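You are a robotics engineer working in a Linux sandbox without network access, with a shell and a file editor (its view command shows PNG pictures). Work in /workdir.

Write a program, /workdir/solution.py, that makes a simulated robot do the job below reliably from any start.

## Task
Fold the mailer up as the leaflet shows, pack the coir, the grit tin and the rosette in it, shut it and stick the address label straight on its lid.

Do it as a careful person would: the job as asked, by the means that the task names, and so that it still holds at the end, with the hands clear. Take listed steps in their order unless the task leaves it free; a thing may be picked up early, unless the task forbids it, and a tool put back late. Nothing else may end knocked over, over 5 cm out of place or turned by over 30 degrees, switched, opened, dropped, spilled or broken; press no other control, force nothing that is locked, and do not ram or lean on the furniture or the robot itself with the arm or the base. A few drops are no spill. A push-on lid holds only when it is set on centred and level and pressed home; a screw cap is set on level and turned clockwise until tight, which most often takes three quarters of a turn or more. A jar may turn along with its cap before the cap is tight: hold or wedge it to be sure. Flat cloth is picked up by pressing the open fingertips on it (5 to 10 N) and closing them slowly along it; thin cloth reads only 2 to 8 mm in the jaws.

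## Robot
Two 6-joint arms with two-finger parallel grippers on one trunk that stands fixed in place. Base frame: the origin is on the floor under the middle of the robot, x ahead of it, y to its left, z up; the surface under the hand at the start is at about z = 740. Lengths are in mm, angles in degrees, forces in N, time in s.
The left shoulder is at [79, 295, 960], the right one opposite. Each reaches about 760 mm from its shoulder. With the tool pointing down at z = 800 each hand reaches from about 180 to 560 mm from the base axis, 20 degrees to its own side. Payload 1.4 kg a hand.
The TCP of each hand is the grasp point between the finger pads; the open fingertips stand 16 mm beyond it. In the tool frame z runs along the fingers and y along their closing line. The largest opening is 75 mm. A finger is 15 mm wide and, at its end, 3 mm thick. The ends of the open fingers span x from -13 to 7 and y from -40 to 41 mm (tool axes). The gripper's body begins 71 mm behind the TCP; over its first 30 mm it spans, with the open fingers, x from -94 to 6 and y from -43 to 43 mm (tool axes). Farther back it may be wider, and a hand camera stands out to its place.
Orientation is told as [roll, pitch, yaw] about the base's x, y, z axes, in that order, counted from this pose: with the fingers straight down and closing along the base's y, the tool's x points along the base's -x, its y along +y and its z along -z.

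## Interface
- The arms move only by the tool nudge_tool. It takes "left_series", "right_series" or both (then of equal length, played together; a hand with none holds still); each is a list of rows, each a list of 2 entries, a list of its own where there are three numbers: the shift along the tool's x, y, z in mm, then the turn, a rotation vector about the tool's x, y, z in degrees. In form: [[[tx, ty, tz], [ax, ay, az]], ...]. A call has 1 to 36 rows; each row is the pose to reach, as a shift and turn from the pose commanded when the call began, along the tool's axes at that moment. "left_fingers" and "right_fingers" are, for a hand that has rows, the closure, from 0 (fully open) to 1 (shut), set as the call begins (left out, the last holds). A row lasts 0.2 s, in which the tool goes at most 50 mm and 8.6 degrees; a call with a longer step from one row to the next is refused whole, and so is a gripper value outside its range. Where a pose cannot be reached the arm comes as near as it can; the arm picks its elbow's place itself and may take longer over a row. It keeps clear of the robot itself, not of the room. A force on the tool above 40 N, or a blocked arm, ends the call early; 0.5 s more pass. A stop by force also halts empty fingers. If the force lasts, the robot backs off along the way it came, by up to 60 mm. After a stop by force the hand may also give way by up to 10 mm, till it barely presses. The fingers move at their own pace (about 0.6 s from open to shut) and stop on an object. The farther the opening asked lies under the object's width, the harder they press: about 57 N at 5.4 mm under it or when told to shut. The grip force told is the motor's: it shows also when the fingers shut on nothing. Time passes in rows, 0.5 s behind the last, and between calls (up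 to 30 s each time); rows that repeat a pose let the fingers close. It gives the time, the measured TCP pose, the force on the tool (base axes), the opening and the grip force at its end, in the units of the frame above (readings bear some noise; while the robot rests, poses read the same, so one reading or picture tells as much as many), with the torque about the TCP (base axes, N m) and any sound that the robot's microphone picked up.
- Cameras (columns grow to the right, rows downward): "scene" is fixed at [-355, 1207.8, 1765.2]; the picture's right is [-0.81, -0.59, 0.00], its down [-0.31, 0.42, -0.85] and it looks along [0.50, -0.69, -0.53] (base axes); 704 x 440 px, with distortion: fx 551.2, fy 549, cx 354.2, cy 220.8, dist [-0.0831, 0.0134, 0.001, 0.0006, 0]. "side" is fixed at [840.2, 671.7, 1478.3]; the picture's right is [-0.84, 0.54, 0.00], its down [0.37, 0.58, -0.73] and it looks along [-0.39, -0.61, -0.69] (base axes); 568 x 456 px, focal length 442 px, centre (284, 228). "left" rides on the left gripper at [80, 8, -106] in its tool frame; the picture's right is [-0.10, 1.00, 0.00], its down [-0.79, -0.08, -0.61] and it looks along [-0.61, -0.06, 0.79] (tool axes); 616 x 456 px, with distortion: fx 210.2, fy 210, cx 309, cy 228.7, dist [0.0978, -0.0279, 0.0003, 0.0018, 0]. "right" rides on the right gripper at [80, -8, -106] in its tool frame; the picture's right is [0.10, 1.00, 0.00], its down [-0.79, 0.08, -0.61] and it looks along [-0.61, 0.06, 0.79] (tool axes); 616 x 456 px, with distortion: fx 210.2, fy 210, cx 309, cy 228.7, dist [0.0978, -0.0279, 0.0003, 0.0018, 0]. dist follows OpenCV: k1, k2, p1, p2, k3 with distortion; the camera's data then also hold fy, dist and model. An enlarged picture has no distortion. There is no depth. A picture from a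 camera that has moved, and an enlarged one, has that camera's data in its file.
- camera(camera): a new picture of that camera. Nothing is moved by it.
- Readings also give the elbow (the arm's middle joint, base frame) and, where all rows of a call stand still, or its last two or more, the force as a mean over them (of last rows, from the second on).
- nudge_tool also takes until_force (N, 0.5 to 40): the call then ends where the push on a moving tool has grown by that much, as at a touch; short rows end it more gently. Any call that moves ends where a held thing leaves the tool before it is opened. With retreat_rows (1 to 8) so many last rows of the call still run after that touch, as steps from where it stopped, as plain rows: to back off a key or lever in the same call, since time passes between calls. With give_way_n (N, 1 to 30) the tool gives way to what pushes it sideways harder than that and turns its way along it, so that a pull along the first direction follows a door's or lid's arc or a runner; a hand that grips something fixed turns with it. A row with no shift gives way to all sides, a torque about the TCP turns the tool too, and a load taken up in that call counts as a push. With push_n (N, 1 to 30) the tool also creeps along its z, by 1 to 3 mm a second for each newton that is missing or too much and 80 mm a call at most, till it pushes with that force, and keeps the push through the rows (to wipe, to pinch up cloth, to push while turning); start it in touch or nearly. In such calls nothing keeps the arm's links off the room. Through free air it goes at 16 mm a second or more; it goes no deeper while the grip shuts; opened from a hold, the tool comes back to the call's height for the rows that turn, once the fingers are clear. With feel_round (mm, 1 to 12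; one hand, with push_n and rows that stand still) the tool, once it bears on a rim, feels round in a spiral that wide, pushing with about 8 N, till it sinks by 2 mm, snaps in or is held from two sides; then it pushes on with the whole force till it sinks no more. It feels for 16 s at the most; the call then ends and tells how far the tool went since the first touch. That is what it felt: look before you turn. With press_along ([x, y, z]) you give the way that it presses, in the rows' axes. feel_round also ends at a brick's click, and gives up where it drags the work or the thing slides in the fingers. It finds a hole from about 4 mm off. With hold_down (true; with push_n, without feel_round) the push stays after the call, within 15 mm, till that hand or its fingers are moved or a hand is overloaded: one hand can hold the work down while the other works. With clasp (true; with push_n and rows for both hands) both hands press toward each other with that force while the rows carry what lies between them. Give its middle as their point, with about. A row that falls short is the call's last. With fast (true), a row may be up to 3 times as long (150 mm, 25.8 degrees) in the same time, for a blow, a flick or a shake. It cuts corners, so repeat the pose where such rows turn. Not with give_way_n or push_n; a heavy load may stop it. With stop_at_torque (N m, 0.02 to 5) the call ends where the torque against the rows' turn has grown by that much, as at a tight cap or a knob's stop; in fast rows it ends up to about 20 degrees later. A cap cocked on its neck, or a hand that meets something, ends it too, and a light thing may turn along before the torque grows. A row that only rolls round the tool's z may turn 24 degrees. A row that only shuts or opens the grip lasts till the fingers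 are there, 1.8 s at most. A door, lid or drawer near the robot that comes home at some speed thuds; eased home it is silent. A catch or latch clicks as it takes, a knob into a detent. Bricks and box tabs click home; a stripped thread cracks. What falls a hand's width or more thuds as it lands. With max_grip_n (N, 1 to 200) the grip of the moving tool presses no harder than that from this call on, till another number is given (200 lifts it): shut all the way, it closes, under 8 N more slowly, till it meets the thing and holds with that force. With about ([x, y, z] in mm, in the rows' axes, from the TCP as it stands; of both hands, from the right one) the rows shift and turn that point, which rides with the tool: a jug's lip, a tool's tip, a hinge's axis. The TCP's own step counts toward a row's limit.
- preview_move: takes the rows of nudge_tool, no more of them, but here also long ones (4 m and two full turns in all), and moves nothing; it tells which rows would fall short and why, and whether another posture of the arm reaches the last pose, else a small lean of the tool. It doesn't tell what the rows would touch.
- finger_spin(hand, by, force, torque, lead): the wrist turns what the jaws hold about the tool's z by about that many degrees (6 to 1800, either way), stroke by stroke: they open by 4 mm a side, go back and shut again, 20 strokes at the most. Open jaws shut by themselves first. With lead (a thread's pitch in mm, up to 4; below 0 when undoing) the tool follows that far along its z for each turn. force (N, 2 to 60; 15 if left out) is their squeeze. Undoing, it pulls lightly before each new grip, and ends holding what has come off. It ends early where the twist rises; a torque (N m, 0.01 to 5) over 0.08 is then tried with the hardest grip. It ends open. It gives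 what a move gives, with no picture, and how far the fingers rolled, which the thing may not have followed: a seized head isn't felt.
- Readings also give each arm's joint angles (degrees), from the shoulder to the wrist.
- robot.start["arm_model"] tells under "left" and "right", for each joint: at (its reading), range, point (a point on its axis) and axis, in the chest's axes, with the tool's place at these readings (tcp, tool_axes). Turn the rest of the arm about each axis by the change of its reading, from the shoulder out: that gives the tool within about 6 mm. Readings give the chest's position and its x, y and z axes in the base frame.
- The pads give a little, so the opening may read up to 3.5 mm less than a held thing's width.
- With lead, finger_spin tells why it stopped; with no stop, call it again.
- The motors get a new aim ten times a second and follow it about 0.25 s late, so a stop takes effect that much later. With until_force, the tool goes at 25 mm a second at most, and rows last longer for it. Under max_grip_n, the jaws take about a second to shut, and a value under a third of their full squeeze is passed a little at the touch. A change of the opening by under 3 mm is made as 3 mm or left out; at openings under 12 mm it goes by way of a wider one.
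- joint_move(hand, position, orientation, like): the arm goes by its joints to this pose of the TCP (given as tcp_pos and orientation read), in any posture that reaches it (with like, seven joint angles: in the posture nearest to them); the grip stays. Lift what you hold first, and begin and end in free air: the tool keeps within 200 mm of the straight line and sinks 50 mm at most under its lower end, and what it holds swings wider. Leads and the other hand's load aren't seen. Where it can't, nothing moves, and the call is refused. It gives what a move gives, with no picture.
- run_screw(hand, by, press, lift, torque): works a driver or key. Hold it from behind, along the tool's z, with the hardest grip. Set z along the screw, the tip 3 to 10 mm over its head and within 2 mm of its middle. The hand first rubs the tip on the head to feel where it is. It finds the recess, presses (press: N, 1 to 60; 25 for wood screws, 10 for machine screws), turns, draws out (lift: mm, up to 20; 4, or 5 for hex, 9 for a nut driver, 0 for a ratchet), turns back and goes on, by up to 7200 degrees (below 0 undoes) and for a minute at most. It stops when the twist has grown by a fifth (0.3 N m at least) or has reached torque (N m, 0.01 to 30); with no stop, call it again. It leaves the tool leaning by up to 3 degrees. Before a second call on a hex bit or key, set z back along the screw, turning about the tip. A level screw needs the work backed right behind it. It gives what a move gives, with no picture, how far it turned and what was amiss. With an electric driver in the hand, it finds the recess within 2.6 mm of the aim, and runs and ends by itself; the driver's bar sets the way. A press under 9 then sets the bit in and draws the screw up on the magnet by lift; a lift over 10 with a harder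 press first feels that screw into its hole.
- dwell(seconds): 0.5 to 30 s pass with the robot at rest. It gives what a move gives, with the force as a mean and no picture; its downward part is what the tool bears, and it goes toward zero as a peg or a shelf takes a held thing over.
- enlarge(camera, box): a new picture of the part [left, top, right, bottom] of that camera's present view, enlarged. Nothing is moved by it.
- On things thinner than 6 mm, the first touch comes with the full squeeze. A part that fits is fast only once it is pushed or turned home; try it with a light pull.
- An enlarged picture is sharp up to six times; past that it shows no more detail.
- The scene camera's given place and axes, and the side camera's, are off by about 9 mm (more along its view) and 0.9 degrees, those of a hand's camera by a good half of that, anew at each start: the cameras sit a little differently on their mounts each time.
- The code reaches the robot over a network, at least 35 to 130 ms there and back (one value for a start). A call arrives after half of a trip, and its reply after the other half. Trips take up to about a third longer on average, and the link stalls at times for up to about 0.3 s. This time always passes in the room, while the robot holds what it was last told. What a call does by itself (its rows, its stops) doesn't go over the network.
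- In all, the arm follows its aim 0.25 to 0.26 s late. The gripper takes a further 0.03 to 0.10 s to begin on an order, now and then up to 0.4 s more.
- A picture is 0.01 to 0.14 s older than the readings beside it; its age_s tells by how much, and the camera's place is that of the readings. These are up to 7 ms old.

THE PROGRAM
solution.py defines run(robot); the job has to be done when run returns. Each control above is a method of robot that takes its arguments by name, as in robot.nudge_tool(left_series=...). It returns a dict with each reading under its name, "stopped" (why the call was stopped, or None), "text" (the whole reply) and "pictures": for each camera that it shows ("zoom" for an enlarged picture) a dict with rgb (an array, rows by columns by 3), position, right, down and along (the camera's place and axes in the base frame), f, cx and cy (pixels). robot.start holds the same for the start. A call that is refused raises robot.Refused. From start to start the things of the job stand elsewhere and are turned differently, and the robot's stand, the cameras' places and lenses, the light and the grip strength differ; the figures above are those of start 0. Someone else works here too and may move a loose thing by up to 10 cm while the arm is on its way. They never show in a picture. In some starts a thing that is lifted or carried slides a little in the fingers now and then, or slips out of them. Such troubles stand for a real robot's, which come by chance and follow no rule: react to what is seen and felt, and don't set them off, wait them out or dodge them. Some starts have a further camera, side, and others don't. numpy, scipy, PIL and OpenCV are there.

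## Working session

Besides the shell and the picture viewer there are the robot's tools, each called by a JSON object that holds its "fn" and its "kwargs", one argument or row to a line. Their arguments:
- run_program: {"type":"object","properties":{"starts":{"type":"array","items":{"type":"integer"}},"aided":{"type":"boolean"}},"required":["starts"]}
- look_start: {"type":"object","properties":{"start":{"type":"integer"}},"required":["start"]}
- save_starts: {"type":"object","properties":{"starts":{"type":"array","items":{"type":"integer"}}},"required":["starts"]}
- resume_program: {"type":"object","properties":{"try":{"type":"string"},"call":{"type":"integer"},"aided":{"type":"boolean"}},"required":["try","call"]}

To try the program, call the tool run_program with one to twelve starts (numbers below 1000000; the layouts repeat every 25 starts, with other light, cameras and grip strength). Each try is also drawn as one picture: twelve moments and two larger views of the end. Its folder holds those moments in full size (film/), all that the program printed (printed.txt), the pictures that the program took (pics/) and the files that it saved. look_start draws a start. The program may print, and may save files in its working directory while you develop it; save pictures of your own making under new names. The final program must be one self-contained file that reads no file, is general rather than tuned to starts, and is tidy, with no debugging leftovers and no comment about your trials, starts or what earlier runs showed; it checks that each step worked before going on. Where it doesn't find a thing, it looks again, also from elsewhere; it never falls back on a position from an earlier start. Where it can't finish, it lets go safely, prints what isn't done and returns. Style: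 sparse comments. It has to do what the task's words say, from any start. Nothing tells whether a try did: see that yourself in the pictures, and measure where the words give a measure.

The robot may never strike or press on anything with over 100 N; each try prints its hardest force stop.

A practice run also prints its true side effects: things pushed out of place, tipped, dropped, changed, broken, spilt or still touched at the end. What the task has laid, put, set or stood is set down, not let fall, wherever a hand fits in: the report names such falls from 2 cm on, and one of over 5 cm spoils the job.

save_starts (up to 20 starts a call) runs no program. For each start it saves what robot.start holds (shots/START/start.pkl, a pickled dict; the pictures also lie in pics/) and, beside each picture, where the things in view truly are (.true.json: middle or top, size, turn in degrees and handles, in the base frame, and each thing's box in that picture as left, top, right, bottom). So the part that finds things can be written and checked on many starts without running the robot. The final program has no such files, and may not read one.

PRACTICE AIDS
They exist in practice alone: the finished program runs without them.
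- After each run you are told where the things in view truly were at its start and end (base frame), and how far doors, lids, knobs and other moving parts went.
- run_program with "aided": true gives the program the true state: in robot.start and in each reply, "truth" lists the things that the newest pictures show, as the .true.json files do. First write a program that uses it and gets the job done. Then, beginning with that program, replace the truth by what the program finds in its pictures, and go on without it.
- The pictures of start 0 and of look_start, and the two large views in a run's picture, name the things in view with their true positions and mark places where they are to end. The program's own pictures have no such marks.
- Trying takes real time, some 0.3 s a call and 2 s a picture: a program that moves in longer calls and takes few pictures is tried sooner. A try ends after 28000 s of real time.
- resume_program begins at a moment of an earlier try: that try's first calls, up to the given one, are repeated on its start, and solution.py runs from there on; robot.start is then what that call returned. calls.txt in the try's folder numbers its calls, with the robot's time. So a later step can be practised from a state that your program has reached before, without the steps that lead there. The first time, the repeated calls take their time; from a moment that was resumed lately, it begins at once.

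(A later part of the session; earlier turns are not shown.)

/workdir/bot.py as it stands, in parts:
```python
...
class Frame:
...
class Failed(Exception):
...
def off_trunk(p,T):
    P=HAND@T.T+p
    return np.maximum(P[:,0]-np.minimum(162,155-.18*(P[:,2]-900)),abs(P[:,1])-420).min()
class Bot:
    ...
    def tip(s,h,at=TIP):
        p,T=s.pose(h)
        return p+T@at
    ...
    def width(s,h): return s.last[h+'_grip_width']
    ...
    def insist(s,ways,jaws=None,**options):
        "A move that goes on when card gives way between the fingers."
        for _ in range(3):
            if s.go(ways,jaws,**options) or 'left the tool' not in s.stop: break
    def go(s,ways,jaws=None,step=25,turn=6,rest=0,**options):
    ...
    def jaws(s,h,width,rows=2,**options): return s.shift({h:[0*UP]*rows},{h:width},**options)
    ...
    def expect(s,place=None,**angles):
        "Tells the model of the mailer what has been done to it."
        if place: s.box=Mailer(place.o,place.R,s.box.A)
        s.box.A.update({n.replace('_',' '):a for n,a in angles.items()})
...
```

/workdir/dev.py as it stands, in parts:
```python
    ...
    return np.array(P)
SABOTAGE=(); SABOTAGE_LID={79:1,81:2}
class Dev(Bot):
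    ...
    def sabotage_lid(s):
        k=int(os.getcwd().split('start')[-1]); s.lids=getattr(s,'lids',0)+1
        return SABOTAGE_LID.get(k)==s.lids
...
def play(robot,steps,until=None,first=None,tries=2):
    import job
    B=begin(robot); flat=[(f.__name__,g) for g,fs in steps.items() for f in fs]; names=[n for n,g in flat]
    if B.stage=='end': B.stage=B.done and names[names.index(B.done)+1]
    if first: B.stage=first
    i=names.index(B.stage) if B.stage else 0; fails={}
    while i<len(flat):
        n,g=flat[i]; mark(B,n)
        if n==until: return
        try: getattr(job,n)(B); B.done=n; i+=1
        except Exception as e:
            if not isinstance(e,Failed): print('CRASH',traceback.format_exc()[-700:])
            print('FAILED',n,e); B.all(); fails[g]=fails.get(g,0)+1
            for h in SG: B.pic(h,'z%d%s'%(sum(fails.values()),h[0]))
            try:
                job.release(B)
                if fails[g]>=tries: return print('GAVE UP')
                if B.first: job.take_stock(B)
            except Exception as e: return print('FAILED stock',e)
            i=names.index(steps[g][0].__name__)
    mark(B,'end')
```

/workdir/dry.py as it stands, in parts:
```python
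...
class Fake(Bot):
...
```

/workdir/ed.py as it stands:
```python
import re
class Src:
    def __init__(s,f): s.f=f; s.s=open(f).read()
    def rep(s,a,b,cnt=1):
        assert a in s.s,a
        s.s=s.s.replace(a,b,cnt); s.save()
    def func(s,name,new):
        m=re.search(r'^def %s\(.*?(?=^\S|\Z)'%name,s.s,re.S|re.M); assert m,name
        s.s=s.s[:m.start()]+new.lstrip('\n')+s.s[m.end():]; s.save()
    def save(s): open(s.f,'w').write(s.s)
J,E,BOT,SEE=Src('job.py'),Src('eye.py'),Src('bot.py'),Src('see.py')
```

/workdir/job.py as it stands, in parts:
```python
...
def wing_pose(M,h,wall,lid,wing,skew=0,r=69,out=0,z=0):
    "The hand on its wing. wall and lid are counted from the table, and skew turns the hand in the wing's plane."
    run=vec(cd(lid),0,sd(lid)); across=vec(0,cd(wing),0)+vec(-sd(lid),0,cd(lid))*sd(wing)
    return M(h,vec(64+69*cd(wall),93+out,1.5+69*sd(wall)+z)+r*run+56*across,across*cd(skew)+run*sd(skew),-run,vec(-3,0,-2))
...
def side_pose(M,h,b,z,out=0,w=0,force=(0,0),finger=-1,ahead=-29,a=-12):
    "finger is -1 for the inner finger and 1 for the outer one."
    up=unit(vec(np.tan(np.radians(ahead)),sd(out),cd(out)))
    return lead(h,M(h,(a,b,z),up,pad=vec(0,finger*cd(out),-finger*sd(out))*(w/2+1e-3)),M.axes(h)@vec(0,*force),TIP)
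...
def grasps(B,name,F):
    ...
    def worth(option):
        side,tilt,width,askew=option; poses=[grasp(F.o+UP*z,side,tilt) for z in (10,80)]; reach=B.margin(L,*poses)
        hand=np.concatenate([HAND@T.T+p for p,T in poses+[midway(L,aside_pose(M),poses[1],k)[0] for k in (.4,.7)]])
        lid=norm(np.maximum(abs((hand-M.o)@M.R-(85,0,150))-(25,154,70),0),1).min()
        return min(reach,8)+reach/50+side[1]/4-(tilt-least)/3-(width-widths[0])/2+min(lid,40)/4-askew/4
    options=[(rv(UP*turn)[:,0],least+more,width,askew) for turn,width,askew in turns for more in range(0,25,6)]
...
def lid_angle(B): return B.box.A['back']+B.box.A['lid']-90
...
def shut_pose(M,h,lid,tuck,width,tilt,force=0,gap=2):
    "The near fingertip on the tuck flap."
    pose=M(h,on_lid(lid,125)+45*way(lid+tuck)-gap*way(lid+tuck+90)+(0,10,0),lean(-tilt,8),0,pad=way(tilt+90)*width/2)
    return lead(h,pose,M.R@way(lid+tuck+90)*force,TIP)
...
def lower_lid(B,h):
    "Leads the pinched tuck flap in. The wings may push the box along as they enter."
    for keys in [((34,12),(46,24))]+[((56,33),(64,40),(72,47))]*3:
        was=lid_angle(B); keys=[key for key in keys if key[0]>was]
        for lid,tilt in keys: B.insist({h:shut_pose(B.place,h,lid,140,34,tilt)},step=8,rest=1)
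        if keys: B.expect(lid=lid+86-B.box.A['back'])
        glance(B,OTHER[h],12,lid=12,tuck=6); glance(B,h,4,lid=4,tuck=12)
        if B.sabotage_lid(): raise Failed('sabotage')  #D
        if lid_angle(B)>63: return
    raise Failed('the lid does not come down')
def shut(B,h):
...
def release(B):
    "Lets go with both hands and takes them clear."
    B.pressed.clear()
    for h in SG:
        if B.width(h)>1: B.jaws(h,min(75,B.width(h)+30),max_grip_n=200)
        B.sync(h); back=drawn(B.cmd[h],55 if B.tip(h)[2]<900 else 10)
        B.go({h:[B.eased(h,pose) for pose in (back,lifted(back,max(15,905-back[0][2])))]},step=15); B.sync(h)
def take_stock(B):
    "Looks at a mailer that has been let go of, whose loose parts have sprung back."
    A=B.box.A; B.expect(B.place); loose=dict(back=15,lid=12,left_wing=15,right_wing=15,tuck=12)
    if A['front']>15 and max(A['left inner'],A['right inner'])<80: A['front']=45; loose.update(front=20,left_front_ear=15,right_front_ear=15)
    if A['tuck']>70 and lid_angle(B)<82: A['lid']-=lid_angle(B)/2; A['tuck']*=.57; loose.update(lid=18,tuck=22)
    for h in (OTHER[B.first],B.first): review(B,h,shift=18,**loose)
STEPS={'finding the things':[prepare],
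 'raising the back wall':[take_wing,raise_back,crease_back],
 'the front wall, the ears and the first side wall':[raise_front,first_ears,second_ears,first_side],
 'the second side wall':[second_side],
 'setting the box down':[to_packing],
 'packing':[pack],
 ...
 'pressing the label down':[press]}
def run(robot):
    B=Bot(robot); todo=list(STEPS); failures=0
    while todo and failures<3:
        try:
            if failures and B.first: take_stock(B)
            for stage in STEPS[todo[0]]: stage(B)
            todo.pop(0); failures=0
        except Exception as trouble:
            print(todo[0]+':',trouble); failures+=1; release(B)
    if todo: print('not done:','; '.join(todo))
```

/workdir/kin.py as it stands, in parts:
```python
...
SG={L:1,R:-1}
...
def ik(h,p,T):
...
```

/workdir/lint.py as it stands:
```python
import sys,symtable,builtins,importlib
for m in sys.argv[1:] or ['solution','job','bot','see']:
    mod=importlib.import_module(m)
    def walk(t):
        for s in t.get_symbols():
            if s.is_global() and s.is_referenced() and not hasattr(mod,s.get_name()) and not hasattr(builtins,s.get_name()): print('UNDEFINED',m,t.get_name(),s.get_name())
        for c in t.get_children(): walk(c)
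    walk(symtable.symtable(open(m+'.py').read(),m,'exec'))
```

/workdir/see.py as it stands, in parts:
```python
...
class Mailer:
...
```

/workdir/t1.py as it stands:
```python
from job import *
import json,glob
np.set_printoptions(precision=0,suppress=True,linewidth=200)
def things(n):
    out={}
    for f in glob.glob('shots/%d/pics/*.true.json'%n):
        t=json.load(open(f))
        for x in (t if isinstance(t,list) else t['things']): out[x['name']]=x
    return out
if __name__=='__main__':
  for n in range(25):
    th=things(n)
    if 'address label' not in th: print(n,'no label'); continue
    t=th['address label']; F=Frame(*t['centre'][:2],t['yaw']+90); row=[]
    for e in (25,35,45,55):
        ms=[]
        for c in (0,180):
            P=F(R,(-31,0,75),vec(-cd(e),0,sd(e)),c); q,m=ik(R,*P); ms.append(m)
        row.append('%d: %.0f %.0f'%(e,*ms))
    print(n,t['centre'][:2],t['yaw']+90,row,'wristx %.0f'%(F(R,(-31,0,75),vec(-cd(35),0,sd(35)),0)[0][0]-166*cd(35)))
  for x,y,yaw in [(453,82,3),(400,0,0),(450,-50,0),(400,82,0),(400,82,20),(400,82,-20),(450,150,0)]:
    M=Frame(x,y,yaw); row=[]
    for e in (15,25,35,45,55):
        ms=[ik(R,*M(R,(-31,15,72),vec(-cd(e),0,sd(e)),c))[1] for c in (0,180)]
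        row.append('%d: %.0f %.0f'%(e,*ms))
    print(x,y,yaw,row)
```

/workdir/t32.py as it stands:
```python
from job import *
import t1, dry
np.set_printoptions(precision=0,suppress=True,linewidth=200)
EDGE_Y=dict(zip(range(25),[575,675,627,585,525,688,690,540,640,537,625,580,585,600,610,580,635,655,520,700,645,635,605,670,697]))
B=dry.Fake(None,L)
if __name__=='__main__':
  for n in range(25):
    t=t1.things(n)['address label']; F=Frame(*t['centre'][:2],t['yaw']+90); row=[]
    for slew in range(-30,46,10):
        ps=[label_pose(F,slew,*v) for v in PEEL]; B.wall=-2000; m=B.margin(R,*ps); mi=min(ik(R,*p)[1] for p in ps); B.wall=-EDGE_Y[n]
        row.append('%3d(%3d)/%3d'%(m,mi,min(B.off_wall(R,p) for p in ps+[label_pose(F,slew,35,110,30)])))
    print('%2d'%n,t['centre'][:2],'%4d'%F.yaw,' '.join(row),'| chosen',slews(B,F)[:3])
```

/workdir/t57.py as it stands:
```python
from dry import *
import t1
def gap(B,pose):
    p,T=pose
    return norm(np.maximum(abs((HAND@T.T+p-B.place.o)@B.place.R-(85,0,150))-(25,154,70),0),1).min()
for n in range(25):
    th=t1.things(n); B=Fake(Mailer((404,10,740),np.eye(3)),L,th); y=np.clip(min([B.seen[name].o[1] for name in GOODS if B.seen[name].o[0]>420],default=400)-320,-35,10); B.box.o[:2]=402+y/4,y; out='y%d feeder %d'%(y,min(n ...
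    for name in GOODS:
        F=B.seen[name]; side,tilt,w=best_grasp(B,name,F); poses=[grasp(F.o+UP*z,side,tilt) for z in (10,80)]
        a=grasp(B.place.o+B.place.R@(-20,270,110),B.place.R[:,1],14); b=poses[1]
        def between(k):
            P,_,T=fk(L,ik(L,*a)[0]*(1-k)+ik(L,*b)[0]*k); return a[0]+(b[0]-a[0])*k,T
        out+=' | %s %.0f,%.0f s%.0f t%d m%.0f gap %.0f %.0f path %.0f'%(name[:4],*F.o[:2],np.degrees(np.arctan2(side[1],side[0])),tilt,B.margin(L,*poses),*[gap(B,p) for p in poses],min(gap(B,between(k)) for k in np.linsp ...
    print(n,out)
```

```bash
cd /workdir && sed -i 's|min(lid,40)/4-askew/4|min(lid,32)/4.5-askew/4|' job.py && python3 t57.py | cut -c1-200 | sed -n '1p;7p;11p;25p'; cat t55.py; sed -n 1,200p model.py | head -50
```

```text
0 y-27 feeder 17 | coir 541,293 s160 t20 m38 gap 126 126 path 46 | grit 570,373 s150 t14 m8 gap 203 203 path 51 | rose 600,451 s180 t26 m12 gap 287 287 path 51
6 y-35 feeder 124 | coir 531,401 s151 t20 m34 gap 222 222 path 51 | grit 490,326 s150 t14 m44 gap 135 135 path 51 | rose 449,254 s120 t8 m40 gap 36 36 path 35
10 y4 feeder 139 | coir 519,324 s-105 t20 m33 gap 30 30 path 30 | grit 437,347 s150 t14 m50 gap 112 112 path 51 | rose 357,370 s120 t8 m46 gap 145 146 path 51
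24 y-35 feeder 162 | coir 708,210 s167 t44 m4 gap 117 114 path 16 | grit 625,229 s135 t32 m12 gap 122 122 path 30 | rose 544,249 s75 t8 m18 gap 44 46 path 32
from dry import *
for lid,tuck,x in ((21,80,404),(35,85,385),(10,70,404),(35,98,365)):
    B=Fake(Mailer((x,14,740),np.eye(3),dict(front=90,back=90,lid=lid,tuck=tuck,**{h+' '+k:88 for h in SG for k in ('outer','top','inner','front ear','back ear','wing')})),L)
    B.cmd={h:lookout(B.place,h) for h in SG}
    fold_flaps(B); shut_box(B); print(lid,tuck,x,worst(B,6),arms(B,30))
from core import *
from scipy.spatial import ConvexHull
# flat outlines (a,b) for the left half; name: parent, hinge point, hinge axis, polygon
def sym(P): return P+[(a,-b) for a,b in P[::-1]]
PARTS={
 'base':(None,None,None,sym([(-64,103),(64,103)])),
 'front':('base',(-64,0),(0,1,0),sym([(-133.5,100),(-64,100)])),
 'back':('base',(64,0),(0,-1,0),sym([(64,100),(133,100)])),
 'lid':('back',(133,0),(0,-1,0),sym([(133,93),(258,93)])),
 'tuck':('lid',(258,0),(0,-1,0),sym([(258,87),(300,87),(312,83),(318,75),(320,64)]))}
for s,k in ((1,'L'),(-1,'R')):
    m=lambda P:[(a,s*b) for a,b in P]
    PARTS.update({
    'fe'+k:('front',(0,s*100),(s,0,0),m([(-67,100),(-67,157),(-71,161),(-116,161),(-128.5,136),(-131,100)])),
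    'be'+k:('back',(0,s*100),(s,0,0),m([(67,100),(67,157),(71,161),(116,161),(128.5,136),(131,100)])),
    'wing'+k:('lid',(0,s*93),(s,0,0),m([(136,93),(136,100),(143,118),(160,137),(188,154),(230,154),(251,93)])),
    'outer'+k:('base',(0,s*103),(s,0,0),m([(-67,103),(67,103),(67,172),(-67,172)])),
    'top'+k:('outer'+k,(0,s*172),(s,0,0),m([(-63,172),(63,172),(63,179),(-63,179)])),
    'inner'+k:('top'+k,(0,s*179),(s,0,0),m([(-62,179),(62,179),(58.5,247),(-58.5,247)]))})
def place(name,A):
    par,p,ax,_=PARTS[name]
    if par is None: return np.eye(3),vec(0,0,1.5)
    Rp,tp=place(par,A); Rk=rv(vec(*ax)*A.get(name,A.get(name[:-1],0))); p=vec(*p,0)
    return Rp@Rk,tp+Rp@(p-Rk@p)
_g={}
def grid(name):
    if name not in _g:
        P=np.array(PARTS[name][3],np.float32); lo,hi=P.min(0),P.max(0)
        G=[(a,b) for a in np.arange(lo[0],hi[0],4) for b in np.arange(lo[1],hi[1],4) if cv2.pointPolygonTest(P,(float(a),float(b)),False)>0]
        for u,v in zip(P,np.roll(P,1,0)): G+=list(np.linspace(u,v,int(np.linalg.norm(u-v)/2)+2))
        _g[name]=np.c_[np.array(G),np.zeros(len(G))]
    return _g[name]
def cloud(name,A): Rk,t=place(name,A); return grid(name)@Rk.T+t
def box(x,y,z): return np.array([(a,b,c) for a in x for b in y for c in z],float)
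def pieces(w):
    y=w/2; out={}
    for s,k in ((1,'+'),(-1,'-')):
        a=[(7,0,16),(7,2.5,16),(-5,0,16),(-5,2.5,16),(7,0,-10),(7,7.5,-10),(-26,0,-10),(-26,7.5,-10)]
        b=[(7,0,-10),(7,7.5,-10),(-26,0,-10),(-26,7.5,-10),(7,0,-52),(7,24,-52),(-52,16,-33),(-52,0,-33),(-72,0,-52),(-72,24,-52)]
        out['tip'+k]=(np.array(a,float)+(0,y,0))*(1,s,1); out['fin'+k]=(np.array(b,float)+(0,y,0))*(1,s,1)
        out['root'+k]=(box((-98,7),(0,24),(-62,-52))+(0,y,0))*(1,s,1)
    out['body']=box((-97,5),(-42,42),(-87,-62)); out['cam']=box((70,100),(-23,23),(-125,-95)); out['stalk']=box((-14,85),(-8,8),(-150,-120))
    out['neck']=box((-74,-14),(-30,30),(-200,-87)); out['motor']=box((-110,-14),(-30,30),(-200,-140))
    return out
_h={}
def clear(pose,w,A,M,names=None,lim=12):
    if w not in _h: _h[w]={k:ConvexHull(P).equations for k,P in pieces(w).items()}
    p,T=pose; res=[]
    for n in names or PARTS:
        X=(cloud(n,A)@M.R.T+M.o-p)@T
```

```bash
cd /workdir && cat > e4.py <<'E'
from ed import *
J.rep('''        if B.sabotage_lid(): raise Failed('sabotage')  #D
        if lid_angle(B)>63: return
''','''        if B.sabotage_lid(): break  #D
        if lid_angle(B)>63: return
    # Back where it rests, the lid does not bear on the fingers as they let go.
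    for lid,tilt in ((56,33),(42,20),(30,8),(20,0)):
        if .4<lid/max(1,lid_angle(B))<1: B.insist({h:shut_pose(B.place,h,lid,140,34,tilt)},step=8,rest=1)
''')
J.rep("if B.width(h)>1: B.jaws(h,min(75,B.width(h)+30),max_grip_n=200)","if B.width(h)>1: B.jaws(h,75 if B.tip(h)[2]>TABLE+100 else min(75,B.width(h)+28),max_grip_n=200)")
J.func('run','''
def run(robot):
    B=Bot(robot); todo=list(STEPS); failures=0
    while todo and failures<3:
        try:
            if failures: release(B); take_stock(B)
            for stage in STEPS[todo[0]]: stage(B)
            todo.pop(0); failures=0
        except Exception as trouble:
            print(todo[0]+':',trouble); failures+=1
    if todo: print('not done:','; '.join(todo)); release(B)
''')
J.rep('''    A=B.box.A; B.expect(B.place); loose=''','''    if not B.first: return
    A=B.box.A; B.expect(B.place); loose=''')
E
python3 e4.py; grep -n "A=B.box.A; B.expect(B.place)" -A5 job.py; sed -n 215,226p job.py; python3 lint.py job eye bot; cat t9.py
```

```text
608:    A=B.box.A; B.expect(B.place); loose=dict(back=15,lid=12,left_wing=15,right_wing=15,tuck=12)
609-    if A['front']>15 and max(A['left inner'],A['right inner'])<80: A['front']=45; loose.update(front=20,left_front_ear=15,right_front_ear=15)
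610-    if A['tuck']>70 and lid_angle(B)<82: A['lid']-=lid_angle(B)/2; A['tuck']*=.57; loose.update(lid=18,tuck=22)
611-    for h in (OTHER[B.first],B.first): review(B,h,shift=18,**loose)
612-STEPS={'finding the things':[prepare],
613- 'raising the back wall':[take_wing,raise_back,crease_back],
        M=review(B,h,front=6,back=5,lid=4,**{h+'_front_ear':6,h+'_back_ear':6}); more=angle-B.box.A['front']
        if abs(more)<within: return M
        B.go({o:turned(B.cmd[o],M.o-64*M.R[:,0],M.R[:,1]*more)},rest=2); B.expect(front=angle)
    need(abs(more)<4,'the front wall does not stand upright')
def stand_back(B,h):
    "Pushes the back wall upright by the wing."
    for _ in range(3):
        if B.box.A['back']>86: return
        M=B.place; lid=B.box.A['back']+B.box.A['lid']; P=lambda a,b: M(h,(64+a+66*cd(lid),b,70+66*sd(lid)),slant(40,0),(0,0,-1))
        B.travel({h:P(40,200)}); B.go({h:[P(45,125),P(-45,125),P(10,125),P(10,200)]},step=12); B.expect(back=89,lid=B.box.A['lid']+8); review(B,h,back=5,lid=6)
def side_pose(M,h,b,z,out=0,w=0,force=(0,0),finger=-1,ahead=-29,a=-12):
    "finger is -1 for the inner finger and 1 for the outer one."
from dry import *
import t1,dev,time,sys
from t32 import EDGE_Y
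spots=[]; real=job.spot
f=lambda M:'%.0f,%.0f,%.0f'%(*M.o[:2],M.yaw)
for n in (map(int,sys.argv[1:]) if sys.argv[1:] else range(25)):
    th=t1.things(n); m=th['mailer']; t=time.time()
    B=Fake(Mailer((*m['centre'][:2],740),rv(UP*(m['yaw']+90))),L,th); B.things=obstacles(B); job.print=lambda *a:None; out=[]; B.wall=-EDGE_Y[n]
    for st in STAGES[1:]: st(B); out.append(f(B.place))
    print(n,B.first[0],' '.join(o for i,o in enumerate(out) if i==0 or o!=out[i-1]),'|',worst(B,1),'|',arms(B,12),'|',room_gaps(B,th,6),'| wall',min((round(B.off_wall(h,p)),tag) for tag,h,p,w,box in B.rows))
```

```bash
cd /workdir && ls runs | grep -E "^(179|180)_" | tr '\n' ' '; (python3 t9.py 24 0 & python3 t9.py 6 20; wait) | cut -c1-420
```

```text
179_start50 179_start52 179_start54 179_start55 179_start56 179_start57 179_start59 179_start62 179_start66 179_start70 179_start72 179_start74 180_start51 180_start53 180_start60 180_start61 180_start65 180_start67 180_start68 180_start69 180_start71 180_start77 180_start82 180_start87 6 l 295,30,-4 405,-50,8 392,4,20 385,-50,8 340,-40,-0 385,-70,-0 393,-35,-0 404,14,2 425,10,-0 | stick:585R -2J4 |  |  | wall (99, 'anchor:296R')
20 l 280,10,-8 405,-40,4 392,-16,16 385,-30,4 340,0,-0 385,-30,-0 393,-35,-0 404,14,2 410,0,32 | raise_back:115RT -15 raise_back:116RT -8 |  |  | wall (99, 'anchor:296R')
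24 l 295,0,20 405,0,4 392,-16,16 385,-70,4 385,0,-4 385,0,-0 393,-35,-0 404,14,2 410,0,28 | drag:40LT -3 drag:42LT -3 raise_back:115RT -3 |  |  | wall (99, 'anchor:296R')
0 l 310,20,20 405,50,4 392,45,24 370,0,-0 370,60,-0 385,0,-0 395,-27,-0 404,14,2 425,0,24 |  |  | pinch_wing:75L[-5 goods/root+] pinch_wing:77L[1 goods/body] | wall (99, 'anchor:296R')
```

```bash
cd /workdir && sed -i 's/SABOTAGE_LID={79:1,81:2}/SABOTAGE_LID={113:1,123:2}/' dev.py && python3 - <<'E'
from ed import *
D=Src('dev.py')
D.rep("if B.first: job.take_stock(B)","job.take_stock(B)")
E
cp solution_play.py solution.py && python3 t55.py && python3 - <<'E'
from dry import *
# release from awkward poses
M=Frame(379,78,2); B=Fake(Mailer(M.o,M.R),L)
B.cmd[L]=wing_pose(M,L,144,144,-10,32,z=-10); B.cmd[R]=side_pose(Frame(350,0,0),R,100,13,ahead=-43,a=32)
for h in SG: print(h,ik(h,*B.cmd[h]),B.tip(h))
release(B)
for tag,h,p,w,box in B.rows: print(tag,p[0].round(),round(ik(h,*p)[1]),round(off_trunk(*p)),w)
E
cp job.py keep/job_182.py; cp eye.py keep/eye_182.py; cp bot.py keep/bot_182.py; cp see.py keep/see_182.py
```

```text
21 80 404  
35 85 385 shut:509LT -0 
10 70 404 pinch_tuck:487L 1J4 
35 98 365 shut:509LT -20 shut:511LT -19 
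left (array([ -11.6,   13.2,  163.5,  -21.4,   28.3, -124.4]), np.float64(-6.449213657071212)) [341.5 212.  811. ]
right (array([ 40.9,  26.4, 137.6, -19.2, 116.5,  32.4]), np.float64(37.407860840226704)) [ 382. -100.  753.]
release:602L [335. 225. 818.] -6 14 75
release:602L [335. 225. 818.] -6 14 75
release:604L [334. 230. 821.] -4 19 75
release:604L [332. 236. 824.] -1 25 75
release:604L [331. 242. 827.] 1 32 75
release:604L [330. 247. 830.] 3 40 75
release:604L [329. 253. 833.] 5 48 75
release:604L [327. 259. 836.] 8 56 75
release:604L [326. 264. 839.] 10 65 75
release:604L [325. 270. 842.] 12 72 75
release:604L [323. 270. 855.] 12 72 75
release:604L [321. 270. 867.] 12 73 75
release:604L [319. 270. 880.] 13 73 75
release:604L [317. 270. 892.] 13 73 75
release:604L [314. 270. 905.] 13 74 75
release:602R [ 372. -100.  765.] 37 51 75
release:602R [ 372. -100.  765.] 37 51 75
release:604R [ 362. -100.  775.] 36 42 75
release:604R [ 353. -100.  785.] 35 33 75
release:604R [ 344. -100.  796.] 34 23 75
release:604R [ 334. -100.  806.] 33 14 75
release:604R [ 334. -100.  820.] 34 14 75
release:604R [ 334. -100.  834.] 35 14 75
release:604R [ 334. -100.  848.] 37 16 75
release:604R [ 334. -100.  862.] 38 18 75
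release:604R [ 334. -100.  877.] 40 21 75
release:604R [ 334. -100.  891.] 42 23 75
release:604R [ 334. -100.  905.] 44 26 75
```

{"fn": "run_program", "kwargs": {
  "starts": [108,113,114,123,124,109,110,79,106,101,102,116],
  "aided": true
}}

```text
start 108: the program ran to its end; ended at 1039 s after 609 calls; force stops 1, the hardest at 40 N; side effects: none; picture: runs/182_start108/film.png
truly, at the start (base frame, mm): mailer middle [404.0, 69.0, 741.0], turned -93.0 degrees; coir middle [586.0, 349.0, 760.0], turned -100.0 degrees; mailer inside top [408.0, 68.0, 743.0], turned -93.0 degrees; grit tin middle [502.0, 363.0, 760.0], turned -100.0 degrees; rosette middle [421.0, 378.0, 766.0], turned -100.0 degrees; address label middle [476.0, -360.0, 815.0], turned -95.0 degrees; mailer right front ear middle [299.0, -54.0, 741.0], turned to -0.0 degrees (shut 90.0, open 0.0); mailer left inner wall middle [416.0, 281.0, 741.0], turned to 0.0 degrees (shut 90.0, open 0.0); mailer front wall middle [306.0, 74.0, 741.0], turned to 0.0 degrees (shut 90.0, open 0.0); mailer left wall top middle [414.0, 244.0, 741.0], turned to 0.0 degrees (shut 90.0, open 0.0); mailer right outer wall middle [396.0, -69.0, 741.0], turned to 0.0 degrees (shut 90.0, open 0.0); goods board middle [502.0, 363.0, 744.0], turned -100.0 degrees; mailer right wall top middle [394.0, -107.0, 741.0], turned to 0.0 degrees (shut 90.0, open 0.0); mailer left outer wall middle [411.0, 206.0, 741.0], turned to 0.0 degrees (shut 90.0, open 0.0); mailer left front ear middle [314.0, 203.0, 741.0], turned to -0.0 degrees (shut 90.0, open 0.0); mailer right inner wall middle [392.0, -144.0, 741.0], turned to 0.0 degrees (shut 90.0, open 0.0)
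truly, at the end (base frame, mm): mailer middle [405.0, 4.0, 741.0], turned -70.0 degrees; coir middle [421.0, -53.0, 754.0], turned 109.0 degrees; grit tin middle [402.0, 10.0, 754.0], turned -141.0 degrees; rosette middle [386.0, 60.0, 760.0], turned -110.0 degrees; address label middle [404.0, 3.0, 810.0], turned -70.0 degrees; mailer left wall top middle [371.0, 98.0, 811.0], turned to 88.2 degrees (shut 90.0, open 0.0); mailer right wall top middle [439.0, -90.0, 811.0], turned to 77.4 degrees (shut 90.0, open 0.0); mailer left front ear middle [338.0, 86.0, 775.0], turned to 89.6 degrees (shut 90.0, open 0.0); mailer left outer wall middle [370.0, 102.0, 776.0], turned to 89.6 degrees (shut 90.0, open 0.0); mailer right front ear middle [405.0, -102.0, 775.0], turned to 89.6 degrees (shut 90.0, open 0.0); mailer left lid wing middle [374.0, 91.0, 782.0], turned to 89.2 degrees (shut 90.0, open 0.0); mailer left inner wall middle [372.0, 95.0, 777.0], turned to 91.2 degrees (shut 90.0, open 0.0); mailer right outer wall middle [440.0, -93.0, 776.0], turned to 89.7 degrees (shut 90.0, open 0.0); mailer left back ear middle [404.0, 110.0, 774.0], turned to 89.6 degrees (shut 90.0, open 0.0); mailer right lid wing middle [436.0, -83.0, 782.0], turned to 89.2 degrees (shut 90.0, open 0.0); mailer right inner wall middle [437.0, -87.0, 778.0], turned to 101.9 degrees (shut 90.0, open 0.0)
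truly, parts that move: mailer right front ear turns from 90 (shut) to 0 (open) degrees: -0 at the start, -1 to 160.9 on the way, 89.6 at the end; mailer left inner wall turns from 90 (shut) to 0 (open) degrees: 0 at the start, -1.2 to 107.6 on the way, 91.2 at the end; mailer front wall turns from 90 (shut) to 0 (open) degrees: 0 at the start, 0 to 91.1 on the way, 89.3 at the end; mailer left wall top turns from 90 (shut) to 0 (open) degrees: 0 at the start, -1.4 to 99.2 on the way, 88.2 at the end; mailer right outer wall turns from 90 (shut) to 0 (open) degrees: 0 at the start, -0.1 to 90.4 on the way, 89.7 at the end; mailer right wall top turns from 90 (shut) to 0 (open) degrees: 0 at the start, 0 to 81.2 on the way, 77.4 at the end; mailer left outer wall turns from 90 (shut) to 0 (open) degrees: 0 at the start, -0.3 to 90.4 on the way, 89.6 at the end; mailer left front ear turns from 90 (shut) to 0 (open) degrees: -0 at the start, -0 to 172 on the way, 89.6 at the end

start 113: the program ran to its end; ended at 1146 s after 638 calls; force stops 1, the hardest at 40 N; side effects: none; picture: runs/182_start113/film.png
truly, at the start (base frame, mm): mailer middle [409.0, 68.0, 741.0], turned -92.0 degrees; coir middle [368.0, 440.0, 760.0], turned 103.0 degrees; mailer inside top [413.0, 68.0, 743.0], turned -92.0 degrees; grit tin middle [451.0, 459.0, 760.0], turned 103.0 degrees; rosette middle [533.0, 477.0, 766.0], turned 103.0 degrees; address label middle [503.0, -289.0, 815.0], turned -79.0 degrees; label feeder middle [539.0, -282.0, 777.0], turned -79.0 degrees; goods board middle [451.0, 459.0, 744.0], turned 103.0 degrees; mailer right inner wall middle [403.0, -145.0, 741.0], turned to 0.0 degrees (shut 90.0, open 0.0); mailer right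 wall top middle [404.0, -107.0, 741.0], turned to 0.0 degrees (shut 90.0, open 0.0); mailer right front ear middle [308.0, -58.0, 741.0], turned to -0.0 degrees (shut 90.0, open 0.0); mailer right outer wall middle [405.0, -70.0, 741.0], turned to 0.0 degrees (shut 90.0, open 0.0); mailer left inner wall middle [415.0, 281.0, 741.0], turned to 0.0 degrees (shut 90.0, open 0.0); mailer right back ear middle [502.0, -63.0, 741.0], turned to 0.0 degrees (shut 90.0, open 0.0)
truly, at the end (base frame, mm): mailer middle [418.0, -2.0, 741.0], turned -73.0 degrees; coir middle [427.0, -50.0, 754.0], turned -74.0 degrees; mailer inside top [421.0, -1.0, 743.0], turned -73.0 degrees; grit tin middle [411.0, 9.0, 754.0], turned 46.0 degrees; rosette middle [394.0, 60.0, 760.0], turned 107.0 degrees; address label middle [417.0, -2.0, 810.0], turned -75.0 degrees; mailer left wall top middle [389.0, 94.0, 811.0], turned to 80.9 degrees (shut 90.0, open 0.0); mailer right wall top middle [446.0, -98.0, 811.0], turned to 79.0 degrees (shut 90.0, open 0.0); mailer right front ear middle [412.0, -109.0, 775.0], turned to 89.6 degrees (shut 90.0, open 0.0); mailer left front ear middle [355.0, 83.0, 775.0], turned to 89.6 degrees (shut 90.0, open 0.0); mailer left outer wall middle [388.0, 97.0, 776.0], turned to 89.7 degrees (shut 90.0, open 0.0); mailer left lid wing middle [392.0, 86.0, 782.0], turned to 89.2 degrees (shut 90.0, open 0.0); mailer left inner wall middle [390.0, 90.0, 778.0], turned to 98.4 degrees (shut 90.0, open 0.0); mailer right outer wall middle [447.0, -102.0, 776.0], turned to 89.7 degrees (shut 90.0, open 0.0); mailer right lid wing middle [445.0, -91.0, 782.0], turned to 89.2 degrees (shut 90.0, open 0.0); mailer right inner wall middle [445.0, -95.0,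 778.0], turned to 100.3 degrees (shut 90.0, open 0.0)
truly, parts that move: mailer right inner wall turns from 90 (shut) to 0 (open) degrees: 0 at the start, 0 to 116.8 on the way, 100.3 at the end; mailer right wall top turns from 90 (shut) to 0 (open) degrees: 0 at the start, 0 to 83 on the way, 79 at the end; mailer right front ear turns from 90 (shut) to 0 (open) degrees: -0 at the start, -1.5 to 172 on the way, 89.6 at the end; mailer right outer wall turns from 90 (shut) to 0 (open) degrees: 0 at the start, 0 to 90.4 on the way, 89.7 at the end; mailer left inner wall turns from 90 (shut) to 0 (open) degrees: 0 at the start, -0.1 to 109.9 on the way, 98.4 at the end; mailer right back ear turns from 90 (shut) to 0 (open) degrees: 0 at the start, -78.8 to 172 on the way, 89.6 at the end; mailer left front ear turns from 90 (shut) to 0 (open) degrees: -0 at the start, -0 to 172 on the way, 89.6 at the end; mailer left wall top turns from 90 (shut) to 0 (open) degrees: 0 at the start, 0 to 98.1 on the way, 80.9 at the end

start 114: the program ran to its end; ended at 516 s after 305 calls; force stops 0; side effects: none; picture: runs/182_start114/film.png
truly, at the start (base frame, mm): mailer middle [463.0, 151.0, 741.0], turned -66.0 degrees; coir middle [369.0, 458.0, 760.0], turned 97.0 degrees; mailer inside top [466.0, 153.0, 743.0], turned -66.0 degrees; grit tin middle [453.0, 468.0, 760.0], turned 97.0 degrees; rosette middle [536.0, 477.0, 766.0], turned 97.0 degrees; address label middle [467.0, -310.0, 815.0], turned -80.0 degrees; label feeder middle [503.0, -303.0, 777.0], turned -80.0 degrees; mailer left inner wall middle [376.0, 346.0, 741.0], turned to 0.0 degrees (shut 90.0, open 0.0); goods board middle [453.0, 468.0, 744.0], turned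 97.0 degrees; mailer left wall top middle [392.0, 312.0, 741.0], turned to 0.0 degrees (shut 90.0, open 0.0); mailer right front ear middle [426.0, -6.0, 741.0], turned to -0.0 degrees (shut 90.0, open 0.0); mailer left front ear middle [322.0, 230.0, 741.0], turned to -0.0 degrees (shut 90.0, open 0.0); mailer left outer wall middle [407.0, 277.0, 741.0], turned to 0.0 degrees (shut 90.0, open 0.0)
truly, at the end (base frame, mm): mailer middle [392.0, 6.0, 741.0], turned -91.0 degrees; coir middle [369.0, 458.0, 760.0], turned 97.0 degrees; mailer inside top [396.0, 5.0, 743.0], turned -91.0 degrees; grit tin middle [453.0, 468.0, 760.0], turned 97.0 degrees; rosette middle [536.0, 477.0, 766.0], turned 97.0 degrees; address label middle [467.0, -310.0, 815.0], turned -80.0 degrees; mailer right lid wing middle [471.0, -114.0, 871.0], turned to 0.1 degrees (shut 90.0, open 0.0); mailer right wall top middle [390.0, -95.0, 811.0], turned to 85.8 degrees (shut 90.0, open 0.0); mailer tuck flap middle [498.0, 3.0, 960.0], turned to 0.2 degrees (shut 90.0, open 0.0); mailer lid middle [473.0, 4.0, 871.0], turned to -16.0 degrees (shut 90.0, open 0.0); mailer right front ear middle [355.0, -94.0, 775.0], turned to 89.6 degrees (shut 90.0, open 0.0); mailer right inner wall middle [390.0, -91.0, 777.0], turned to 93.6 degrees (shut 90.0, open 0.0); mailer right outer wall middle [390.0, -98.0, 776.0], turned to 89.6 degrees (shut 90.0, open 0.0); mailer left lid wing middle [475.0, 122.0, 872.0], turned to 2.2 degrees (shut 90.0, open 0.0); mailer right back ear middle [425.0, -95.0, 775.0], turned to 89.6 degrees (shut 90.0, open 0.0); mailer left wall top middle [394.0, 106.0, 811.0], turned to 84.1 degrees (shut 90.0, open 0.0)
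truly, parts that move: mailer left inner wall turns from 90 (shut) to 0 (open) degrees: 0 at the start, -0.1 to 107.5 on the way, 95.3 at the end; mailer left wall top turns from 90 (shut) to 0 (open) degrees: 0 at the start, 0 to 98 on the way, 84.1 at the end; mailer right front ear turns from 90 (shut) to 0 (open) degrees: -0 at the start, -1.3 to 169.7 on the way, 89.6 at the end; mailer left front ear turns from 90 (shut) to 0 (open) degrees: -0 at the start, -0 to 172 on the way, 89.6 at the end; mailer left outer wall turns from 90 (shut) to 0 (open) degrees: 0 at the start, -0.2 to 90.4 on the way, 89.6 at the end; mailer front wall turns from 90 (shut) to 0 (open) degrees: 0 at the start, 0 to 89.1 on the way, 89.1 at the end; mailer left back ear turns from 90 (shut) to 0 (open) degrees: 0 at the start, -78.3 to 172 on the way, 89.6 at the end; mailer back wall turns from 90 (shut) to 0 (open) degrees: -0 at the start, -0.3 to 162.5 on the way, 90.2 at the end

start 123: the program ran to its end; ended at 890 s after 519 calls; force stops 0; side effects: none; picture: runs/182_start123/film.png
truly, at the start (base frame, mm): mailer middle [417.0, 39.0, 741.0], turned -61.0 degrees; coir middle [313.0, 474.0, 760.0], turned 58.0 degrees; mailer inside top [420.0, 41.0, 743.0], turned -61.0 degrees; grit tin middle [385.0, 429.0, 760.0], turned 58.0 degrees; rosette middle [455.0, 385.0, 766.0], turned 58.0 degrees; address label middle [451.0, -321.0, 815.0], turned -100.0 degrees; label feeder middle [487.0, -327.0, 777.0], turned -100.0 degrees; goods board middle [385.0, 429.0, 744.0], turned 58.0 degrees; mailer right front ear middle [394.0, -121.0, 741.0], turned to -0.0 degrees (shut 90.0, open 0.0); mailer right inner wall middle [520.0, -147.0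, 741.0], turned to 0.0 degrees (shut 90.0, open 0.0); mailer right wall top middle [502.0, -115.0, 741.0], turned to 0.0 degrees (shut 90.0, open 0.0); mailer right outer wall middle [483.0, -82.0, 741.0], turned to 0.0 degrees (shut 90.0, open 0.0); mailer front wall middle [331.0, -8.0, 741.0], turned to 0.0 degrees (shut 90.0, open 0.0); mailer left inner wall middle [313.0, 226.0, 741.0], turned to 0.0 degrees (shut 90.0, open 0.0)
truly, at the end (base frame, mm): mailer middle [484.0, 6.0, 741.0], turned -96.0 degrees; coir middle [469.0, -54.0, 754.0], turned -97.0 degrees; mailer inside top [488.0, 5.0, 743.0], turned -96.0 degrees; grit tin middle [479.0, 14.0, 754.0], turned -8.0 degrees; rosette middle [479.0, 73.0, 760.0], turned 22.0 degrees; address label middle [451.0, -321.0, 815.0], turned -100.0 degrees; mailer right lid wing middle [473.0, -86.0, 833.0], turned to 88.2 degrees (shut 90.0, open 0.0); mailer left lid wing middle [493.0, 98.0, 833.0], turned to 88.2 degrees (shut 90.0, open 0.0); mailer right wall top middle [473.0, -94.0, 811.0], turned to 81.1 degrees (shut 90.0, open 0.0); mailer left wall top middle [495.0, 105.0, 811.0], turned to 85.7 degrees (shut 90.0, open 0.0); mailer right front ear middle [439.0, -90.0, 775.0], turned to 89.6 degrees (shut 90.0, open 0.0); mailer left front ear middle [460.0, 109.0, 775.0], turned to 89.6 degrees (shut 90.0, open 0.0); mailer right outer wall middle [473.0, -97.0, 776.0], turned to 89.7 degrees (shut 90.0, open 0.0); mailer left outer wall middle [495.0, 109.0, 776.0], turned to 89.6 degrees (shut 90.0, open 0.0); mailer right inner wall middle [474.0, -90.0, 778.0], turned to 98.3 degrees (shut 90.0, open 0.0); mailer left inner wall middle [494.0, 102.0, 777.0], turned to 93.6 degrees (shut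 90.0, open 0.0)
truly, parts that move: mailer right front ear turns from 90 (shut) to 0 (open) degrees: -0 at the start, -4 to 167.8 on the way, 89.6 at the end; mailer right inner wall turns from 90 (shut) to 0 (open) degrees: 0 at the start, -1.4 to 110 on the way, 98.3 at the end; mailer right wall top turns from 90 (shut) to 0 (open) degrees: 0 at the start, -1.3 to 85.1 on the way, 81.1 at the end; mailer right outer wall turns from 90 (shut) to 0 (open) degrees: 0 at the start, 0 to 90.4 on the way, 89.7 at the end; mailer front wall turns from 90 (shut) to 0 (open) degrees: 0 at the start, 0 to 91.1 on the way, 90.3 at the end; mailer left inner wall turns from 90 (shut) to 0 (open) degrees: 0 at the start, -11.4 to 105.7 on the way, 93.6 at the end; mailer left wall top turns from 90 (shut) to 0 (open) degrees: 0 at the start, -11.5 to 98.8 on the way, 85.7 at the end; mailer left outer wall turns from 90 (shut) to 0 (open) degrees: 0 at the start, -0.4 to 90.4 on the way, 89.6 at the end

start 124: the program ran to its end; ended at 1025 s after 617 calls; force stops 0; side effects: none; picture: runs/182_start124/film.png
truly, at the start (base frame, mm): mailer middle [422.0, -97.0, 741.0], turned -59.0 degrees; coir middle [708.0, 210.0, 760.0], turned -103.0 degrees; mailer inside top [425.0, -95.0, 743.0], turned -59.0 degrees; grit tin middle [625.0, 229.0, 760.0], turned -103.0 degrees; rosette middle [544.0, 249.0, 766.0], turned -103.0 degrees; address label middle [450.0, -422.0, 815.0], turned -84.0 degrees; mailer front wall middle [338.0, -148.0, 741.0], turned to 0.0 degrees (shut 90.0, open 0.0); mailer left front ear middle [272.0, -38.0, 741.0], turned to -0.0 degrees (shut 90.0, open 0.0); mailer right front ear middle [405.0, -258.0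, 741.0], turned to -0.0 degrees (shut 90.0, open 0.0); mailer left outer wall middle [350.0, 21.0, 741.0], turned to 0.0 degrees (shut 90.0, open 0.0); mailer right outer wall middle [493.0, -215.0, 741.0], turned to 0.0 degrees (shut 90.0, open 0.0); mailer left wall top middle [331.0, 53.0, 741.0], turned to 0.0 degrees (shut 90.0, open 0.0); mailer right wall top middle [513.0, -248.0, 741.0], turned to 0.0 degrees (shut 90.0, open 0.0); mailer back wall middle [506.0, -46.0, 741.0], turned to -0.0 degrees (shut 90.0, open 0.0); mailer left inner wall middle [311.0, 85.0, 741.0], turned to 0.0 degrees (shut 90.0, open 0.0); mailer left back ear middle [438.0, 63.0, 741.0], turned to 0.0 degrees (shut 90.0, open 0.0)
truly, at the end (base frame, mm): mailer middle [416.0, 4.0, 741.0], turned -71.0 degrees; coir middle [427.0, -32.0, 754.0], turned -161.0 degrees; mailer inside top [420.0, 5.0, 743.0], turned -71.0 degrees; grit tin middle [418.0, 17.0, 754.0], turned -143.0 degrees; rosette middle [394.0, 65.0, 760.0], turned -83.0 degrees; address label middle [415.0, 4.0, 810.0], turned -70.0 degrees; mailer left wall top middle [383.0, 98.0, 811.0], turned to 78.9 degrees (shut 90.0, open 0.0); mailer right wall top middle [449.0, -90.0, 811.0], turned to 90.2 degrees (shut 90.0, open 0.0); mailer right front ear middle [416.0, -102.0, 775.0], turned to 89.6 degrees (shut 90.0, open 0.0); mailer left front ear middle [349.0, 86.0, 775.0], turned to 89.6 degrees (shut 90.0, open 0.0); mailer left outer wall middle [381.0, 102.0, 776.0], turned to 89.7 degrees (shut 90.0, open 0.0); mailer left lid wing middle [386.0, 91.0, 783.0], turned to 90.1 degrees (shut 90.0, open 0.0); mailer left inner wall middle [384.0, 95.0, 778.0], turned to 100.4 degrees (shut 90.0, open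 0.0); mailer right outer wall middle [451.0, -94.0, 776.0], turned to 89.6 degrees (shut 90.0, open 0.0); mailer right lid wing middle [447.0, -83.0, 783.0], turned to 89.1 degrees (shut 90.0, open 0.0); mailer right inner wall middle [448.0, -87.0, 776.0], turned to 89.2 degrees (shut 90.0, open 0.0)
truly, parts that move: mailer front wall turns from 90 (shut) to 0 (open) degrees: 0 at the start, 0 to 90.9 on the way, 89.3 at the end; mailer left front ear turns from 90 (shut) to 0 (open) degrees: -0 at the start, -0.9 to 164.7 on the way, 89.6 at the end; mailer right front ear turns from 90 (shut) to 0 (open) degrees: -0 at the start, -0 to 172 on the way, 89.6 at the end; mailer left outer wall turns from 90 (shut) to 0 (open) degrees: 0 at the start, 0 to 90.4 on the way, 89.7 at the end; mailer right outer wall turns from 90 (shut) to 0 (open) degrees: 0 at the start, -0.1 to 90.4 on the way, 89.6 at the end; mailer left wall top turns from 90 (shut) to 0 (open) degrees: 0 at the start, -0.7 to 82.9 on the way, 78.9 at the end; mailer right wall top turns from 90 (shut) to 0 (open) degrees: 0 at the start, -0.5 to 99.1 on the way, 90.2 at the end; mailer back wall turns from 90 (shut) to 0 (open) degrees: -0 at the start, -0.1 to 162.8 on the way, 91 at the end

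start 109: the program ran to its end; ended at 1108 s after 677 calls; force stops 1, the hardest at 46 N; side effects: none; picture: runs/182_start109/film.png
truly, at the start (base frame, mm): mailer middle [307.0, 79.0, 741.0], turned -104.0 degrees; coir middle [228.0, 423.0, 760.0], turned 115.0 degrees; mailer inside top [311.0, 78.0, 743.0], turned -104.0 degrees; grit tin middle [305.0, 459.0, 760.0], turned 115.0 degrees; rosette middle [381.0, 493.0, 766.0], turned 115.0 degrees; address label middle [387.0, -243.0, 815.0], turned -76.0 degrees; mailer front wall middle [212.0, 103.0, 741.0], turned to 0.0 degrees (shut 90.0, open 0.0); mailer right outer wall middle [273.0, -55.0, 741.0], turned to 0.0 degrees (shut 90.0, open 0.0); mailer right front ear middle [181.0, -22.0, 741.0], turned to -0.0 degrees (shut 90.0, open 0.0); mailer back wall middle [403.0, 55.0, 741.0], turned to -0.0 degrees (shut 90.0, open 0.0); mailer right wall top middle [264.0, -92.0, 741.0], turned to 0.0 degrees (shut 90.0, open 0.0); mailer right back ear middle [370.0, -70.0, 741.0], turned to 0.0 degrees (shut 90.0, open 0.0); mailer left inner wall middle [360.0, 286.0, 741.0], turned to 0.0 degrees (shut 90.0, open 0.0); mailer left wall top middle [350.0, 249.0, 741.0], turned to 0.0 degrees (shut 90.0, open 0.0); mailer right inner wall middle [255.0, -128.0, 741.0], turned to 0.0 degrees (shut 90.0, open 0.0); mailer left outer wall middle [341.0, 213.0, 741.0], turned to 0.0 degrees (shut 90.0, open 0.0)
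truly, at the end (base frame, mm): mailer middle [419.0, 8.0, 741.0], turned -81.0 degrees; coir middle [430.0, -47.0, 754.0], turned 99.0 degrees; mailer inside top [423.0, 9.0, 743.0], turned -81.0 degrees; grit tin middle [420.0, 17.0, 754.0], turned 78.0 degrees; rosette middle [410.0, 71.0, 760.0], turned 80.0 degrees; address label middle [421.0, 10.0, 810.0], turned -80.0 degrees; label feeder middle [423.0, -239.0, 777.0], turned -78.0 degrees; mailer right wall top middle [434.0, -91.0, 811.0], turned to 86.5 degrees (shut 90.0, open 0.0); mailer left wall top middle [403.0, 107.0, 811.0], turned to 81.7 degrees (shut 90.0, open 0.0); mailer right front ear middle [399.0, -96.0, 775.0], turned to 89.6 degrees (shut 90.0, open 0.0); mailer right outer wall middle [435.0, -94.0, 776.0], turned to 89.6 degrees (shut 90.0, open 0.0); mailer left front ear middle [368.0, 102.0, 775.0], turned to 89.6 degrees (shut 90.0, open 0.0); mailer right lid wing middle [434.0, -83.0, 782.0], turned to 89.2 degrees (shut 90.0, open 0.0); mailer left outer wall middle [403.0, 111.0, 776.0], turned to 89.7 degrees (shut 90.0, open 0.0); mailer right inner wall middle [434.0, -87.0, 777.0], turned to 92.9 degrees (shut 90.0, open 0.0); mailer left lid wing middle [405.0, 100.0, 782.0], turned to 89.2 degrees (shut 90.0, open 0.0)
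truly, parts that move: mailer front wall turns from 90 (shut) to 0 (open) degrees: 0 at the start, 0 to 95.3 on the way, 89.3 at the end; mailer right outer wall turns from 90 (shut) to 0 (open) degrees: 0 at the start, -1.7 to 90.4 on the way, 89.6 at the end; mailer right front ear turns from 90 (shut) to 0 (open) degrees: -0 at the start, -0.1 to 164.3 on the way, 89.6 at the end; mailer back wall turns from 90 (shut) to 0 (open) degrees: -0 at the start, -0.3 to 163 on the way, 91 at the end; mailer right wall top turns from 90 (shut) to 0 (open) degrees: 0 at the start, -1.6 to 90.2 on the way, 86.5 at the end; mailer right back ear turns from 90 (shut) to 0 (open) degrees: 0 at the start, -78.8 to 172 on the way, 89.6 at the end; mailer left inner wall turns from 90 (shut) to 0 (open) degrees: 0 at the start, -1.3 to 103.7 on the way, 97.7 at the end; mailer left wall top turns from 90 (shut) to 0 (open) degrees: 0 at the start, -1.3 to 99.2 on the way, 81.7 at the end

start 110: the program ran to its end; ended at 964 s after 594 calls; force stops 1, the hardest at 40 N; side effects: none; picture: runs/182_start110/film.png
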